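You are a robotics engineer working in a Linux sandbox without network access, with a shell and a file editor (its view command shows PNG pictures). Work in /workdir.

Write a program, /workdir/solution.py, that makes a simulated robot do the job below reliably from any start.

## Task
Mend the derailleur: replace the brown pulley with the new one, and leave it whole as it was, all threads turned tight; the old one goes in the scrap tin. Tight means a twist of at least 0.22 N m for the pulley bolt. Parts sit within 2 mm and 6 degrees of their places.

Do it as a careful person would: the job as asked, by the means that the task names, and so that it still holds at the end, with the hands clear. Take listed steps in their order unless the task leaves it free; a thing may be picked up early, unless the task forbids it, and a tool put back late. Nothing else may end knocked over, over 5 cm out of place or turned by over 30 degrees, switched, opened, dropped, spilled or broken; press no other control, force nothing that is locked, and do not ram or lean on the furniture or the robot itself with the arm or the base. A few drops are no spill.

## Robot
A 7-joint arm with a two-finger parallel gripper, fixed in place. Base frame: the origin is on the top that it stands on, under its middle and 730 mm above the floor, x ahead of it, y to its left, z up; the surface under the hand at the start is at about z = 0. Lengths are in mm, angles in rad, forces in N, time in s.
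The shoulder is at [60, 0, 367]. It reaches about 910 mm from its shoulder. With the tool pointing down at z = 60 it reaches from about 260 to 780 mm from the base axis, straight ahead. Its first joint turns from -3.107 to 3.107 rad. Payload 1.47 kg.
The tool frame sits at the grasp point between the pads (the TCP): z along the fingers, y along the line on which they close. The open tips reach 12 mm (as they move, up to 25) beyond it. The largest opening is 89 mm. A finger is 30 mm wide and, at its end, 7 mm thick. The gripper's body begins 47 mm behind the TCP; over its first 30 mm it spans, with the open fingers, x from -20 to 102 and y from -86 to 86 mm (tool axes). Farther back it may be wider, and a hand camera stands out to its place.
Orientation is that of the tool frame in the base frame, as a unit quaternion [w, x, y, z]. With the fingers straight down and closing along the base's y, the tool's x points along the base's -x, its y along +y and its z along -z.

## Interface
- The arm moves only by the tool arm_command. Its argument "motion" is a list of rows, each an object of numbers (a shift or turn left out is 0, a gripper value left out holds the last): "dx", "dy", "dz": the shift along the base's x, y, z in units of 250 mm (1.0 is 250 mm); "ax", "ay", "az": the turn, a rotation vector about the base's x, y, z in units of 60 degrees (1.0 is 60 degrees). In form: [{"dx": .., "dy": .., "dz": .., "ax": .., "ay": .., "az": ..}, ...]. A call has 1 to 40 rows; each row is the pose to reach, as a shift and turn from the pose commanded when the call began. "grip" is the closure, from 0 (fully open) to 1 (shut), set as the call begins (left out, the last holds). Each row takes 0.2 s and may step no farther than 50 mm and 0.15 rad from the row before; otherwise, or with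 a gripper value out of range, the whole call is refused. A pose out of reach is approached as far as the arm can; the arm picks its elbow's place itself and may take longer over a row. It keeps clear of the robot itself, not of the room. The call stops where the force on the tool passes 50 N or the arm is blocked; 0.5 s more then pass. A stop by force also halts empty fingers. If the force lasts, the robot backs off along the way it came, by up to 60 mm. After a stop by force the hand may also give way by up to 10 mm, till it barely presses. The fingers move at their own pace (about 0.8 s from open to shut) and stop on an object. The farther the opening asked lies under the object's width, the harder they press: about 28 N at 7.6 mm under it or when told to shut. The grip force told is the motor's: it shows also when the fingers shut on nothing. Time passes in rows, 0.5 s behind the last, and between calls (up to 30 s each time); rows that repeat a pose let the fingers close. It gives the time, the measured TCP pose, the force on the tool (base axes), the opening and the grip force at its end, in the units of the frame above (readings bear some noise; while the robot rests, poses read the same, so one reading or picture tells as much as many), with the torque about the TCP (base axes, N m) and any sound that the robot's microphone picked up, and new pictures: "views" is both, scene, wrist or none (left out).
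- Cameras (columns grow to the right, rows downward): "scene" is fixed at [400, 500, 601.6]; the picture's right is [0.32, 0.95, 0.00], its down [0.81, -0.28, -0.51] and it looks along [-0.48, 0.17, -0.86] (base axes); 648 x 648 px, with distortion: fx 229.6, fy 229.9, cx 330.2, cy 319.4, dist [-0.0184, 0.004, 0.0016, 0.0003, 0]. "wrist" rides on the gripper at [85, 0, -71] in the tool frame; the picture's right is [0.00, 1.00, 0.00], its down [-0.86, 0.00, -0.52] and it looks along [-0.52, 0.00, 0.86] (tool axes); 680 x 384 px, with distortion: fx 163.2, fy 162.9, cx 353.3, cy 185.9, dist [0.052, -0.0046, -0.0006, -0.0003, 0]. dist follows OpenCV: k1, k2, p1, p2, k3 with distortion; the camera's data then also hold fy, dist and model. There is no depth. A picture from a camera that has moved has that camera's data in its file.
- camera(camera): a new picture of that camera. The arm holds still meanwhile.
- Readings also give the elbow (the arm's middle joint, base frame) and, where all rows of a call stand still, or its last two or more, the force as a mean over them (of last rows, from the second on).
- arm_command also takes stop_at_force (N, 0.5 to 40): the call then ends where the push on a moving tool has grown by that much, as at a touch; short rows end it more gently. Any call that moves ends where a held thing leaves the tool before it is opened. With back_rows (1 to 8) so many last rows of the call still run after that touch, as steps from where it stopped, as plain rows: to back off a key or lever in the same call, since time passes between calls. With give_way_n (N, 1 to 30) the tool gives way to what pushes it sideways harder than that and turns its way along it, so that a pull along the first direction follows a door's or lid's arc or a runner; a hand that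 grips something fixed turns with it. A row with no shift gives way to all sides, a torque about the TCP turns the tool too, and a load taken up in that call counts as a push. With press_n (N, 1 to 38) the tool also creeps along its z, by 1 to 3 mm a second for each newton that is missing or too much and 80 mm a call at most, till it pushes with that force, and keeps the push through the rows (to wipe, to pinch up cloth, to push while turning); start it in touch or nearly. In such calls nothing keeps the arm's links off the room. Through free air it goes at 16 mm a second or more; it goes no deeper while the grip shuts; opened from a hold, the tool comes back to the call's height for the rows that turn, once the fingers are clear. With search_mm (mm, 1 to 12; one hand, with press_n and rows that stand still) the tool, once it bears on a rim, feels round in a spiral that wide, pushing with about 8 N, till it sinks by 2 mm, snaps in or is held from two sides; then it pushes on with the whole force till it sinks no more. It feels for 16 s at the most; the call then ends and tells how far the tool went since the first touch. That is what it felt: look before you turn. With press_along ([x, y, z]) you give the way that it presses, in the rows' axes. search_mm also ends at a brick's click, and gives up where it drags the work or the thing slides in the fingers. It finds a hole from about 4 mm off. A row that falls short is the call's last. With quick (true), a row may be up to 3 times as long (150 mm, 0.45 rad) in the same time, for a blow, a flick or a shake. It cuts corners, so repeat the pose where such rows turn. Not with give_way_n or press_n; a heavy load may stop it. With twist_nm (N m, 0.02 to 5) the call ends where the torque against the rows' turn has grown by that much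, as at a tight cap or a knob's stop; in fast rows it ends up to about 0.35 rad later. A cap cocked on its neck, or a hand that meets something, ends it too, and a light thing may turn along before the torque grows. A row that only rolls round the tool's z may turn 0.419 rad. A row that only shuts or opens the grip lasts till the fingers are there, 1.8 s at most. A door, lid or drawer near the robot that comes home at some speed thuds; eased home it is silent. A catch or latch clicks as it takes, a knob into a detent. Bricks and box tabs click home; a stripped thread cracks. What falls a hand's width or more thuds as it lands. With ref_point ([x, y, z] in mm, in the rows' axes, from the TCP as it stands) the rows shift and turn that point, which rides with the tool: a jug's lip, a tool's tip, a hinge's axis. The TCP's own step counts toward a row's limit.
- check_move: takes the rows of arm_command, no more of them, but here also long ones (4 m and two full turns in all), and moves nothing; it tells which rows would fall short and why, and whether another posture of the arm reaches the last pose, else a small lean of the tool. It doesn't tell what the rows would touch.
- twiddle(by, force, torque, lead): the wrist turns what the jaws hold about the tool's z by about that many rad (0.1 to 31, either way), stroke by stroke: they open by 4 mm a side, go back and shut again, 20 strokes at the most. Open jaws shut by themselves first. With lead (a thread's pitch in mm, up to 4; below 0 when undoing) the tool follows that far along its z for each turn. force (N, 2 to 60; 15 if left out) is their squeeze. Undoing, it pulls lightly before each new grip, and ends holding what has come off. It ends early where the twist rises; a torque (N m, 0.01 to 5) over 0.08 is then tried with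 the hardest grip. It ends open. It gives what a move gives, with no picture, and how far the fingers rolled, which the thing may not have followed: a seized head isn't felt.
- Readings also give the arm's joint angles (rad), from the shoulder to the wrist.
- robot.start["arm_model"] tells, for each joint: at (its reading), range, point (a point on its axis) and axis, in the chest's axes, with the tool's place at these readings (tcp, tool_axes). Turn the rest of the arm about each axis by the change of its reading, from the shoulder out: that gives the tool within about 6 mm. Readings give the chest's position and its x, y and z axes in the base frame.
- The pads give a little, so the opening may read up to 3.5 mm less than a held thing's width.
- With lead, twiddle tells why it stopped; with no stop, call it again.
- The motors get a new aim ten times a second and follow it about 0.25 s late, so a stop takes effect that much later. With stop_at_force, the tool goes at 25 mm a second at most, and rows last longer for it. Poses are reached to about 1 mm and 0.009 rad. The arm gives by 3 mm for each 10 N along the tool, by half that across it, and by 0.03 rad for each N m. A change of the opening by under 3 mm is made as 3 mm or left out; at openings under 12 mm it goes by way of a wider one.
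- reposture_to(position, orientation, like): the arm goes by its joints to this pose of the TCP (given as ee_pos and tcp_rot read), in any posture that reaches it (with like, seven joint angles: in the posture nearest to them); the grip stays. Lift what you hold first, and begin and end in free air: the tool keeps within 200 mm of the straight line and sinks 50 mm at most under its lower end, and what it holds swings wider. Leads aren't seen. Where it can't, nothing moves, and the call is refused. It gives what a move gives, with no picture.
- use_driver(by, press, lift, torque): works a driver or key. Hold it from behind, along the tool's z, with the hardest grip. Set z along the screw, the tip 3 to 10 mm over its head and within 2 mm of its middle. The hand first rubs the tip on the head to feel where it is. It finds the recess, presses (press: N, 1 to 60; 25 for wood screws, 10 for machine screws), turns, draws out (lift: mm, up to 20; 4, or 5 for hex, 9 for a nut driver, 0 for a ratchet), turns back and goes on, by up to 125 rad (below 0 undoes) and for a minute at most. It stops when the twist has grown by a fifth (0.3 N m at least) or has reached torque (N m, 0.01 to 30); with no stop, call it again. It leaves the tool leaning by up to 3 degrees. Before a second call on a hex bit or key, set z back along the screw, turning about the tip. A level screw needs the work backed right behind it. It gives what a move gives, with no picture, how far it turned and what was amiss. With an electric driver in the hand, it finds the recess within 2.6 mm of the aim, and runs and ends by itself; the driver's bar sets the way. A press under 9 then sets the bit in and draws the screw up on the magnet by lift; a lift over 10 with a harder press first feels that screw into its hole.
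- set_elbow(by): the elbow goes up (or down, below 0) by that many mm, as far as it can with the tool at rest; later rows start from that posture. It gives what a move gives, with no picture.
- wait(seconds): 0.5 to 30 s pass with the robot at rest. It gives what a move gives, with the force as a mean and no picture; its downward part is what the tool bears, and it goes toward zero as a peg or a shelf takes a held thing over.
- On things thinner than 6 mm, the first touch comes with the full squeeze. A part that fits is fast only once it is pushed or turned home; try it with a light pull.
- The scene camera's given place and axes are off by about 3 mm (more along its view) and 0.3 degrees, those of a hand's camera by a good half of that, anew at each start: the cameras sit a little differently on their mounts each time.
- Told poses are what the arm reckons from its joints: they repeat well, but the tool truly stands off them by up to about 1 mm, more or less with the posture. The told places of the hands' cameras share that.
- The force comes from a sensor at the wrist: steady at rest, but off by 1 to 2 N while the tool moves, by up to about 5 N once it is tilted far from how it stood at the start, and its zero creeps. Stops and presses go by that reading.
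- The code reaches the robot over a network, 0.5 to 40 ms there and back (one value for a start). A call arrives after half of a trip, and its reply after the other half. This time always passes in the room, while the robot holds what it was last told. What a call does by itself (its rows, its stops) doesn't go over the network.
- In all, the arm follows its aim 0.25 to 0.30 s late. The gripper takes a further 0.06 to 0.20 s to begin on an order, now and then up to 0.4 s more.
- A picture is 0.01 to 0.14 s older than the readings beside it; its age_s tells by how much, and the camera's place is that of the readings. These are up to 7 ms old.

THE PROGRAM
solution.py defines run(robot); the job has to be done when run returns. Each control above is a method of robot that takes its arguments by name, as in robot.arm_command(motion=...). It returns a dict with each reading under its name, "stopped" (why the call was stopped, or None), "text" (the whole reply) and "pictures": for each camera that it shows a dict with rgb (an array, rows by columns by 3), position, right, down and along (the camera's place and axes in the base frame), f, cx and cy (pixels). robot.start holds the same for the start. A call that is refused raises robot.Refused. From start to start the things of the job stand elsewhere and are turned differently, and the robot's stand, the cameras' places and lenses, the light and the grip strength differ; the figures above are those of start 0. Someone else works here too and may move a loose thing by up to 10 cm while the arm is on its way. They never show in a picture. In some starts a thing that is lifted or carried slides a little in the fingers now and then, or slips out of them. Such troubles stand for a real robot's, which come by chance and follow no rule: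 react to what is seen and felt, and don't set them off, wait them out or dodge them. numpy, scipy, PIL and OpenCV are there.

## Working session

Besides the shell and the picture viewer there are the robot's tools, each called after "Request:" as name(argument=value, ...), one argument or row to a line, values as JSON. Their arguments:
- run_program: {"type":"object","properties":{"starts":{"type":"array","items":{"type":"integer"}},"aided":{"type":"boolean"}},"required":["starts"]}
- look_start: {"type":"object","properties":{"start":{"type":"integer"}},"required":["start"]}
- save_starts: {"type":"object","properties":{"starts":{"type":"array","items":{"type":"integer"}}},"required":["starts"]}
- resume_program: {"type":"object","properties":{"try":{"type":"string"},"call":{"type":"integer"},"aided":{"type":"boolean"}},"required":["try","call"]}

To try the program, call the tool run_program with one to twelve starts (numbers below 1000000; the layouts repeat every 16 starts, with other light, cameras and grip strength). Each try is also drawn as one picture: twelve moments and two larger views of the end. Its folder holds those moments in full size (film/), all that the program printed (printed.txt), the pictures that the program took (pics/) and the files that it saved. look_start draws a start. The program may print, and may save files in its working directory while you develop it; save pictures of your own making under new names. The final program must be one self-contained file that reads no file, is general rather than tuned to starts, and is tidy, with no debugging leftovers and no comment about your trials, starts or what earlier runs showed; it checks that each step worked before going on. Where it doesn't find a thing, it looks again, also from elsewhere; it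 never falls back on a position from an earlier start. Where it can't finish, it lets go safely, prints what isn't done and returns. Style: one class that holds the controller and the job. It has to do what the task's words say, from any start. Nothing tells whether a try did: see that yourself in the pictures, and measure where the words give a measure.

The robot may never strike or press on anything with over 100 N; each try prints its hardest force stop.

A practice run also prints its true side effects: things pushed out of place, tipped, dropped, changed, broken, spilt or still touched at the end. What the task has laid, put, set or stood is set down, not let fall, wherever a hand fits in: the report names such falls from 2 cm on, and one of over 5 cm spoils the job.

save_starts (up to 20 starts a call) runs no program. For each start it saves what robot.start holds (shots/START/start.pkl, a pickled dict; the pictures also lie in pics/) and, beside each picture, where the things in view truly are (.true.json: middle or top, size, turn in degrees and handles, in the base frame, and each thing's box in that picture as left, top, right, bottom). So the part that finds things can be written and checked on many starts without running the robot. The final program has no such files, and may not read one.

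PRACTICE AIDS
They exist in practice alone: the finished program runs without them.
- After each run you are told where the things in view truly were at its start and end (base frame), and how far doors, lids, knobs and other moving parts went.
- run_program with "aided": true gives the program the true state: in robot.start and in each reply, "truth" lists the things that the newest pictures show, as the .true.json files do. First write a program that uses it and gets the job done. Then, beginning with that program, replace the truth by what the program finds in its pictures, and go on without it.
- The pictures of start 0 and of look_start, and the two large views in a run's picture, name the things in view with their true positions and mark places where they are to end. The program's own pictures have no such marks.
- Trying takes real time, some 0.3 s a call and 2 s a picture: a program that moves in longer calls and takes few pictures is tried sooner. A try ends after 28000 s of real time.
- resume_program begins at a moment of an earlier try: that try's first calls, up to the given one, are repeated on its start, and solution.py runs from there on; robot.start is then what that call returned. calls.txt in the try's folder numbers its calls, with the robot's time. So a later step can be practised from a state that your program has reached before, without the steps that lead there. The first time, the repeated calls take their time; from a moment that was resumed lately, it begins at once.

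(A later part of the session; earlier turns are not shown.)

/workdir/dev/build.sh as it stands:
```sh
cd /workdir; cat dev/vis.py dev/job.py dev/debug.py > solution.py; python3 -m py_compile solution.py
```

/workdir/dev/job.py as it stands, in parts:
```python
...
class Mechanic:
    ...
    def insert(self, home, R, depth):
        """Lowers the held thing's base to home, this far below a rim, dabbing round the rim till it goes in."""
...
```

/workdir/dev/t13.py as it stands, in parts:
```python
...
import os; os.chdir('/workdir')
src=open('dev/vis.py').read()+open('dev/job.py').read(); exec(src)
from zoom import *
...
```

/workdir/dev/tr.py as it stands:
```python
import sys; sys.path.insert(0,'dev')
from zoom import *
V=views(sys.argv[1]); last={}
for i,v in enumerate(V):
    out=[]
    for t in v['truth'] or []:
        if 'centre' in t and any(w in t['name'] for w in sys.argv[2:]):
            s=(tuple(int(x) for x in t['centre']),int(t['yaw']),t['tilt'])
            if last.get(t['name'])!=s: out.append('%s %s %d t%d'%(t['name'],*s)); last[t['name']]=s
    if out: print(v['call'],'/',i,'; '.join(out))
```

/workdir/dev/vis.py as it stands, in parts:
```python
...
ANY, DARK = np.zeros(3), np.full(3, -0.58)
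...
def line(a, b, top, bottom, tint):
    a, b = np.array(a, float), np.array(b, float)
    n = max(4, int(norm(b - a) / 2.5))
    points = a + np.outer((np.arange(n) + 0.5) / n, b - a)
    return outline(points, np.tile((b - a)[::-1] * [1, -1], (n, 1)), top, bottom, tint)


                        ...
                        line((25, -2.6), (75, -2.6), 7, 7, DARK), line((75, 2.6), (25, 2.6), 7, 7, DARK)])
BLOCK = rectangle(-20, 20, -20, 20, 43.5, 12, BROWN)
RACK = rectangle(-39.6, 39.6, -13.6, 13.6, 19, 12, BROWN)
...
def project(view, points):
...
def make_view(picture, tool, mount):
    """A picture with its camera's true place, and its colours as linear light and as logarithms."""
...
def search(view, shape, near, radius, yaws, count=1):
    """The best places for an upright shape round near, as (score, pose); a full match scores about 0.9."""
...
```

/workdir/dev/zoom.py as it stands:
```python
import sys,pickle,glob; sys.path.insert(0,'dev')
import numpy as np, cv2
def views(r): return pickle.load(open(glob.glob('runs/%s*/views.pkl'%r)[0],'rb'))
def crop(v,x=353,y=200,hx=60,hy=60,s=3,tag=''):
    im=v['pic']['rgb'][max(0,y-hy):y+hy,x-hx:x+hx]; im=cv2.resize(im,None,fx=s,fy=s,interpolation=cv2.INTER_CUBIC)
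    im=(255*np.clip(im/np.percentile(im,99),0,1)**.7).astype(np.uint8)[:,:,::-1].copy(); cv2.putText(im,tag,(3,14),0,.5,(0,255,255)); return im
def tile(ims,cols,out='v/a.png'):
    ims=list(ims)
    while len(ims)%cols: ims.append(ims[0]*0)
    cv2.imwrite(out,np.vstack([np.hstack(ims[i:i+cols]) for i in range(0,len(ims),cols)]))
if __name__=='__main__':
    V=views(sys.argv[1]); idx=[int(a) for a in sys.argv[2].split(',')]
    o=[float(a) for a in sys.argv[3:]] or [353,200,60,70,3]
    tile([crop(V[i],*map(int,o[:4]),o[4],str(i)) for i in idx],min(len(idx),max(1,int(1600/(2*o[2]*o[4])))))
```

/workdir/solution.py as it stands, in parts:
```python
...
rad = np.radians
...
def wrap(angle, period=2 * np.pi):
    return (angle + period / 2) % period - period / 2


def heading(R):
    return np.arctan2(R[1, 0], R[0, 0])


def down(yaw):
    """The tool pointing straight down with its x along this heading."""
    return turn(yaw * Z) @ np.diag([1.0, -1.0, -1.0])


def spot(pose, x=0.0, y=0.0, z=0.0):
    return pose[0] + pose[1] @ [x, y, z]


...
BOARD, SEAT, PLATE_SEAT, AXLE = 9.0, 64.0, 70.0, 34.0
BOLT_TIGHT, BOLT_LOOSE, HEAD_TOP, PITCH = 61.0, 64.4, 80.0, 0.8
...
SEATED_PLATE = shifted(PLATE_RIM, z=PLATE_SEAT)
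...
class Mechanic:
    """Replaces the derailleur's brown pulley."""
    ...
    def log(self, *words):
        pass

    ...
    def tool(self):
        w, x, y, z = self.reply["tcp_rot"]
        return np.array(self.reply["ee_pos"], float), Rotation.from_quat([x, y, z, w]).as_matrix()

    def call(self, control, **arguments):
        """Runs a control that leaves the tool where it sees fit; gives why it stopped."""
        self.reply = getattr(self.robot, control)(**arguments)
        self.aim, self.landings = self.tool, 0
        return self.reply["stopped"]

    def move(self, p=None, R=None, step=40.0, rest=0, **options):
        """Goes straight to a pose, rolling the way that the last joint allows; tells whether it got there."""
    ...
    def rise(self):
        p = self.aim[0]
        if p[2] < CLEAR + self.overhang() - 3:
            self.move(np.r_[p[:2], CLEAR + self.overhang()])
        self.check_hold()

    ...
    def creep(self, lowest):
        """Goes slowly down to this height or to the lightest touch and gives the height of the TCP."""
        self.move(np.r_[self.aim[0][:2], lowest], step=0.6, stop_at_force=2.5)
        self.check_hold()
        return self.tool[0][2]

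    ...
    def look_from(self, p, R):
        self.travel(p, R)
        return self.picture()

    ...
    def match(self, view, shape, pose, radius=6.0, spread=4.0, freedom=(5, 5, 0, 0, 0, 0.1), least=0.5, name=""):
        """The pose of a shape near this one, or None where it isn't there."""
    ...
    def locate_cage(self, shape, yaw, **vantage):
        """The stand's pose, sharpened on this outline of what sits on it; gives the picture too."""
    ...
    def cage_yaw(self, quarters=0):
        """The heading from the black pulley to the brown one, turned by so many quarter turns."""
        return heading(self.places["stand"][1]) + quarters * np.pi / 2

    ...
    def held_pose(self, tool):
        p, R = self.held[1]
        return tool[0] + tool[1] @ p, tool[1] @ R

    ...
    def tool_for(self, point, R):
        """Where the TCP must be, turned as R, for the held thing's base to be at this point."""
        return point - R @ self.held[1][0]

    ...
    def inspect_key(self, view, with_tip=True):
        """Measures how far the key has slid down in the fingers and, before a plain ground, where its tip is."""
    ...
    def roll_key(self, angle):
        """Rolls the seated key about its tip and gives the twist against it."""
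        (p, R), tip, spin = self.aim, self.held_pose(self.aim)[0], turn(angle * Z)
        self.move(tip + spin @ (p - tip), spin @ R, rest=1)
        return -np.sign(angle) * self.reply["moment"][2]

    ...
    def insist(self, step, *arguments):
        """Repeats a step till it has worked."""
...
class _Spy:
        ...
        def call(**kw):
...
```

```bash
cd /workdir; cat > dev/exp.py <<'EOF'


def _exp(self):
    self.insist(self.prepare)
    self.log("=== STEP 1 x")
    self.insist(self.take_key)
    R = down(self.cage_yaw(-1))
    cage, view = self.locate_cage(SEATED_PLATE, heading(R), back=20, side=-150)
    self.inspect_key(view)
    for end in (1, -1):
        view = self.look_from(self.tool_for(spot(cage, end * AXLE, 0, HEAD_TOP + 14), R), R)
        self.inspect_key(view, with_tip=False)
        cage = self.match(view, SEATED_PLATE, cage, 4, 2, least=0.4, name="cage again")
        for off in ((0, 0), (0.7, 0), (-0.7, 0), (0, 0.7), (0, -0.7), (1.4, 0), (-1.4, 0), (0, 1.4), (0, -1.4), (-0.7, -0.7), (-0.7, 0.7), (0, 0)):
            head = spot(cage, end * AXLE, 0, HEAD_TOP)
            p = self.tool_for(head + R @ [*off, 0], R)
            self.move(p + 3.5 * Z, R)
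            self.creep(p[2] - 5)
            touch = (self.held_pose(self.tool)[0] - head) @ R
            lever = R @ self.held[1][0]
            rows = [{"az": -3.0 * k / 60} for k in range(1, 27)]
            stopped = self.call("arm_command", motion=rows, press_n=4, press_along=[0, 0, -1], twist_nm=0.12, ref_point=lever.tolist())
            self.log("TRY", end, off, touch, (self.held_pose(self.tool)[0] - head) @ R, np.degrees(wrap(heading(self.tool[1]) - heading(R))), self.reply["force"], self.reply["moment"][2], (stopped or "")[:20])
            if stopped:
                self.roll_key(rad(6))
            self.move(self.aim[0] + 9 * Z, step=4)
        self.rise()
    self.locate_cage(SEATED_PLATE, heading(R), back=20, side=-150)


Mechanic.work = _exp
EOF
sh dev/build.sh; cat dev/exp.py >> solution.py
```

```text
(no output)
```

Request:
run_program(
  starts=[64],
  aided=true,
)

```text
start 64: the program ran to its end; ended at 334 s after 150 calls; force stops 0; side effects: wm key is still touched; picture: runs/033_start64/film.png
truly, at the start (base frame, mm): black pulley middle [232.0, 489.0, 68.0], turned 135.0 degrees; new pulley middle [159.0, 704.0, 23.0], turned 135.0 degrees; cage plate middle [208.0, 513.0, 77.0], turned 135.0 degrees; pulley bolt middle [232.0, 489.0, 70.0], turned 135.0 degrees; pulley bolt middle [184.0, 537.0, 70.0], turned 135.0 degrees; brown pulley middle [184.0, 537.0, 68.0], turned 135.0 degrees; scrap tin top [421.0, 414.0, 13.0], turned 135.0 degrees; clamped derailleur middle [214.0, 483.0, 38.0], turned 135.0 degrees; derailleur leaflet middle [153.0, 257.0, 133.0], turned 133.0 degrees; scrap tin middle [421.0, 414.0, 21.0], turned 135.0 degrees; repair board middle [237.0, 541.0, 22.0], turned 135.0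 degrees; tee handle hex key middle [47.0, 634.0, 58.0], turned 135.0 degrees
truly, at the end (base frame, mm): black pulley middle [233.0, 489.0, 68.0], turned 135.0 degrees; new pulley middle [159.0, 704.0, 23.0], turned 135.0 degrees; cage plate middle [209.0, 513.0, 77.0], turned 135.0 degrees; pulley bolt middle [233.0, 489.0, 70.0], turned 137.0 degrees; pulley bolt middle [185.0, 537.0, 70.0], turned 135.0 degrees; brown pulley middle [185.0, 537.0, 68.0], turned 135.0 degrees; scrap tin top [421.0, 414.0, 13.0], turned 135.0 degrees; tee handle hex key middle [90.0, 604.0, 159.0], turned 45.0 degrees; repair board middle [237.0, 541.0, 22.0], turned 135.0 degrees; clamped derailleur middle [214.0, 483.0, 38.0], turned 135.0 degrees; derailleur leaflet middle [153.0, 257.0, 133.0], turned 133.0 degrees; scrap tin middle [421.0, 414.0, 21.0], turned 135.0 degrees
```

```bash
cd /workdir; grep "TRY\|Error\|Refused\|match cage\|hold key" runs/033*/log.txt | cut -d' ' -f2- | cut -c1-150
```

```text
match cage 0.92 0.94 [207.6 513.6] [0.38 -0.08] 0.01
   hold key [-0.50 0.53 78.9] [0.02 -0.07 -0.25]
match cage 0.89 1.00 [209.0 512.6] [-0.72 0.75] 0.17
   hold key [-0.70 1.02 79.8] [-0.33 -0.21 -0.25]
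   hold key [-0.70 1.02 79.9] [-0.33 -0.21 -0.25]
match cage again 0.84 0.99 [208.8 512.5] [-0.18 -0.17] 0.08
TRY 1 [0.00 0.00] [-0.69 0.15 1.93] [-1.05 -0.96 3.63] -66.79 [-0.80 0.20 0.60] 0.06 stopped in row 24: t
TRY 1 [0.70 0.00] [0.59 -0.35 0.53] [1.69 -1.57 0.63] -78.00 [-1.10 0.30 4.50] 0.01 
TRY 1 [-0.70 0.00] [-0.66 -0.02 1.83] [-0.67 0.17 3.53] -7.77 [-0.20 0.00 0.60] 0.11 stopped in row 5: th
TRY 1 [0.00 0.70] [-0.20 0.63 1.13] [-0.76 0.31 3.53] -8.28 [-0.40 0.20 0.60] 0.15 stopped in row 5: th
TRY 1 [0.00 -0.70] [0.30 -0.98 0.63] [0.78 -1.58 0.73] -78.11 [-0.70 0.90 4.50] 0.01 
TRY 1 [1.40 0.00] [1.72 -0.87 0.53] [2.41 -1.08 0.74] -78.22 [-0.60 1.60 3.40] 0.01 
TRY 1 [-1.40 0.00] [-1.59 -0.99 0.63] [-0.99 -0.65 2.13] -78.11 [-0.50 -0.30 2.90] 0.02 
TRY 1 [0.00 1.40] [-0.70 0.14 3.83] [-0.60 0.17 3.84] -8.03 [0.20 0.90 0.70] 0.07 stopped in row 5: th
TRY 1 [0.00 -1.40] [0.04 -1.55 0.73] [1.05 -2.64 0.82] -78.36 [-0.50 0.60 4.70] 0.00 
TRY 1 [-0.70 -0.70] [-1.38 -1.13 0.53] [-1.13 -0.40 3.53] -68.77 [-0.40 0.20 0.90] 0.14 stopped in row 25: t
TRY 1 [-0.70 0.70] [-0.83 0.45 3.73] [-0.68 0.24 3.83] -8.14 [-0.20 0.00 1.10] 0.15 stopped in row 5: th
TRY 1 [0.00 0.00] [0.32 0.01 1.33] [-0.52 -0.50 3.73] -67.96 [-0.90 0.10 0.90] 0.04 stopped in row 25: t
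   hold key [-0.70 1.02 80.4] [-0.33 -0.21 -0.25]
match cage again 0.86 0.99 [209.3 512.7] [0.46 0.21] -0.13
TRY -1 [0.00 0.00] [0.26 -0.53 0.94] [0.79 -0.68 1.44] -77.89 [-0.10 1.50 2.80] -0.01 
TRY -1 [0.70 0.00] [1.62 -0.51 1.13] [1.56 -0.30 1.34] -77.75 [0.30 1.20 3.40] 0.00 
TRY -1 [-0.70 0.00] [-0.60 -0.37 1.44] [-1.08 -0.60 4.34] -66.21 [-0.30 -0.20 0.70] 0.04 stopped in row 24: t
TRY -1 [0.00 0.70] [-0.10 0.85 1.74] [-1.02 -0.42 4.03] -66.21 [-0.70 0.10 0.80] 0.08 stopped in row 24: t
TRY -1 [0.00 -0.70] [0.47 -1.09 1.24] [0.23 -1.02 1.44] -78.22 [-0.40 0.90 3.50] 0.00 
TRY -1 [1.40 0.00] [1.66 -0.15 1.34] [1.57 -0.54 1.24] -78.22 [0.10 1.60 3.20] 0.00 
TRY -1 [-1.40 0.00] [-0.94 -0.08 4.54] [-0.79 -0.10 4.54] -7.20 [0.30 0.50 1.00] 0.01 stopped in row 4: th
TRY -1 [0.00 1.40] [-0.14 0.69 2.04] [-1.04 -0.29 3.93] -68.43 [-0.80 0.50 1.40] 0.11 stopped in row 25: t
TRY -1 [0.00 -1.40] [0.41 -1.57 1.34] [-0.27 -1.85 1.34] -78.11 [-0.50 0.30 3.80] 0.00 
TRY -1 [-0.70 -0.70] [-1.46 -1.10 1.24] [-1.24 0.02 4.34] -68.55 [0.00 0.10 1.00] 0.13 stopped in row 25: t
TRY -1 [-0.70 0.70] [-0.30 0.65 4.33] [-0.39 0.53 4.43] -7.92 [0.20 -0.10 1.00] 0.13 stopped in row 5: th
TRY -1 [0.00 0.00] [0.16 -0.40 2.04] [-0.97 -0.17 4.44] -65.40 [0.40 0.00 0.70] 0.08 stopped in row 24: t
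match cage 0.88 0.99 [209.5 513.0] [-0.71 0.63] 0.03
```

```bash
cd /workdir; for f in runs/02[58]*/log.txt; do sed -n '/STEP 14/,$p' $f | awk '/drive/ && /twist/{printf "%s ", $4} /twists/{printf "(%d) ", NF-2}'; sed -n '/STEP 11/,/STEP 14/p' $f | awk '/twiddle/{printf "[%s %s] ", $(NF-2),$NF}'; echo; done; sed -n '/STEP 14/,$p' runs/028_start62/log.txt | grep "twists\|leave" | cut -c1-170
```

```text
0.07 (9) 0.07 (8) [35.6] 14.00] [37.0] 14.00] [35.3] 14.00] [37.0] 14.00] 
0.82 (6) 0.05 (8) [34.8] 14.00] [36.1] 11.40] [36.0] 14.00] [35.4] 13.27] 
0.07 (9) 0.07 (9) [38.4] 14.00] [37.2] 14.00] [35.7] 14.00] [37.3] 14.00] 
[40.2] 3.49] 
0.05 (9) 0.07 (10) [35.7] 14.00] [37.0] 13.67] [37.3] 14.00] [37.0] 14.00] 
0.05 (9) 0.07 (7) [38.0] 14.00] [37.2] 14.00] [35.8] 14.00] [36.7] 14.00] 
0.07 (9) 0.07 (9) [37.8] 14.00] [36.8] 14.00] [35.3] 14.00] [37.5] 14.00] 
0.05 (9) 0.58 (8) [35.6] 14.00] [37.4] 13.68] [38.5] 14.00] [36.9] 14.00] 
0.07 (9) 0.07 (6) [36.6] 14.00] [38.1] 14.00] [36.6] 14.00] [37.8] 14.00] 
0.07 (8) 0.07 (8) [35.6] 14.00] [37.3] 14.00] [37.2] 14.00] [37.4] 14.00] 
0.07 (9) 0.07 (9) [36.0] 14.00] [37.2] 14.00] [36.5] 14.00] [37.3] 13.35] 
0.07 (10) 0.09 (10) [35.4] 14.00] [36.9] 14.00] [37.9] 14.00] [37.1] 14.00] 
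0.07 (9) 0.05 (9) [37.0] 14.00] [35.9] 14.00] [37.4] 14.00] [36.4] 14.00] 
346/47 twists [0.00 -0.01 -0.01 0.00 0.08 0.26 0.29 0.33 0.33 0.37]
347/47 leave [-0.20 -1.80 5.30] [-0.09 0.02 -0.03]
367/49 twists [0.00 -0.01 -0.01 0.00 0.16 0.28 0.30 0.32 0.34 0.36]
368/49 leave [-0.60 -2.10 5.70] [-0.11 0.10 -0.04]
```

```bash
cd /workdir; python3 - <<'EOF'
s=open('dev/vis.py').read()
s=s.replace('''BLOCK = rectangle''','''FALLEN_BOLT = np.vstack([line((-2, -4), (2, -4), 4.3, 4.3, DARK), line((2, 4), (-2, 4), 4.3, 4.3, DARK),
                         line((-2.7, 2), (-2.7, -2), 7, 1.5, DARK), line((16.3, -1), (16.3, 1), 3.5, 1, DARK),
                         *[line((5, -2.1), (15, -2.1), 3, 3, DARK), line((15, 2.1), (5, 2.1), 3, 3, DARK)] * 2])
BLOCK = rectangle''')
open('dev/vis.py','w').write(s)
EOF
python3 dev/tr.py 032_start62 bolt | tail -2
cat > dev/t18.py <<'EOF'
import sys,time; sys.path.insert(0,'dev')
from zoom import *
from vis import *
yaws=np.arange(0,2*np.pi,rad(6))
def both(views,near,levels=(9,19,75)):
    out=[]; shape=FALLEN_BOLT
    for level in levels:
        for _,pose in search(views[0],shape,np.r_[near,level],130,yaws,5):
            s,pose=search(views[0],shape,pose[0],4,yaws)[0]
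            s2=search(views[1],shape,pose[0],1.5,heading(pose[1])+rad([-3,0,3]))[0][0]
            out.append((round(min(s,s2),2),pose[0].round(0).astype(int).tolist(),round(np.degrees(heading(pose[1])))))
    return sorted(out,reverse=True)[:5]
ims=[]
for r,a,b,near,true in (('032_start53',19,20,(360,500),(379,538,21)),('032_start62',19,20,(270,610),(259,599,12)),('025_start62',39,37,(220,572),(216,568,77)),('025_start63',36,37,(270,610),(316,676,19))):
    V=views(r); W=[make_view(V[i]['pic'],V[i]['tool'],V[i]['mount']) for i in (a,b)]
    t=time.time(); print(r,[w['eye'].round().tolist() for w in W],both(W,near),round(time.time()-t,1))
    for i,w in zip((a,b),W):
        x,y=project(w,np.array(true,float)).astype(int); ims.append(crop(V[i],int(np.clip(x,30,650)),int(np.clip(y,30,354)),30,30,3,r[4:]))
tile(ims,8)
EOF
python3 dev/t18.py
```

```text
119 / 25 pulley bolt (268, 524, 70) 169 t0; pulley bolt (259, 599, 12) -118 t81
121 / 26 pulley bolt (268, 524, 70) 169 t0; pulley bolt (259, 599, 12) -118 t81
032_start53 [[421.0, 554.0, 210.0], [360.0, 465.0, 210.0]] [(0.68, [286, 594, 19], 168), (0.59, [416, 374, 19], -60), (0.51, [359, 382, 75], -96), (0.27, [258, 586, 9], 72), (0.23, [340, 369, 75], -66)] 1.3
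032_start62 [[349.0, 699.0, 212.0], [289.0, 610.0, 212.0]] [(0.9, [263, 593, 9], 126), (0.73, [266, 598, 19], 120), (0.52, [195, 727, 19], 72), (0.48, [396, 482, 19], -114), (0.34, [269, 528, 75], 108)] 1.3
025_start62 [[298.0, 602.0, 210.0], [359.0, 691.0, 213.0]] [(0.53, [283, 454, 19], -96), (0.4, [211, 564, 75], 42), (0.34, [221, 572, 75], -138), (0.32, [248, 450, 9], 78), (0.27, [178, 551, 19], 42)] 1.3
025_start63 [[299.0, 603.0, 210.0], [358.0, 691.0, 211.0]] [(0.74, [201, 734, 9], 84), (0.7, [204, 725, 19], 78), (0.35, [244, 554, 75], -54), (0.32, [209, 573, 9], 150), (0.28, [233, 517, 19], 132)] 1.3
```

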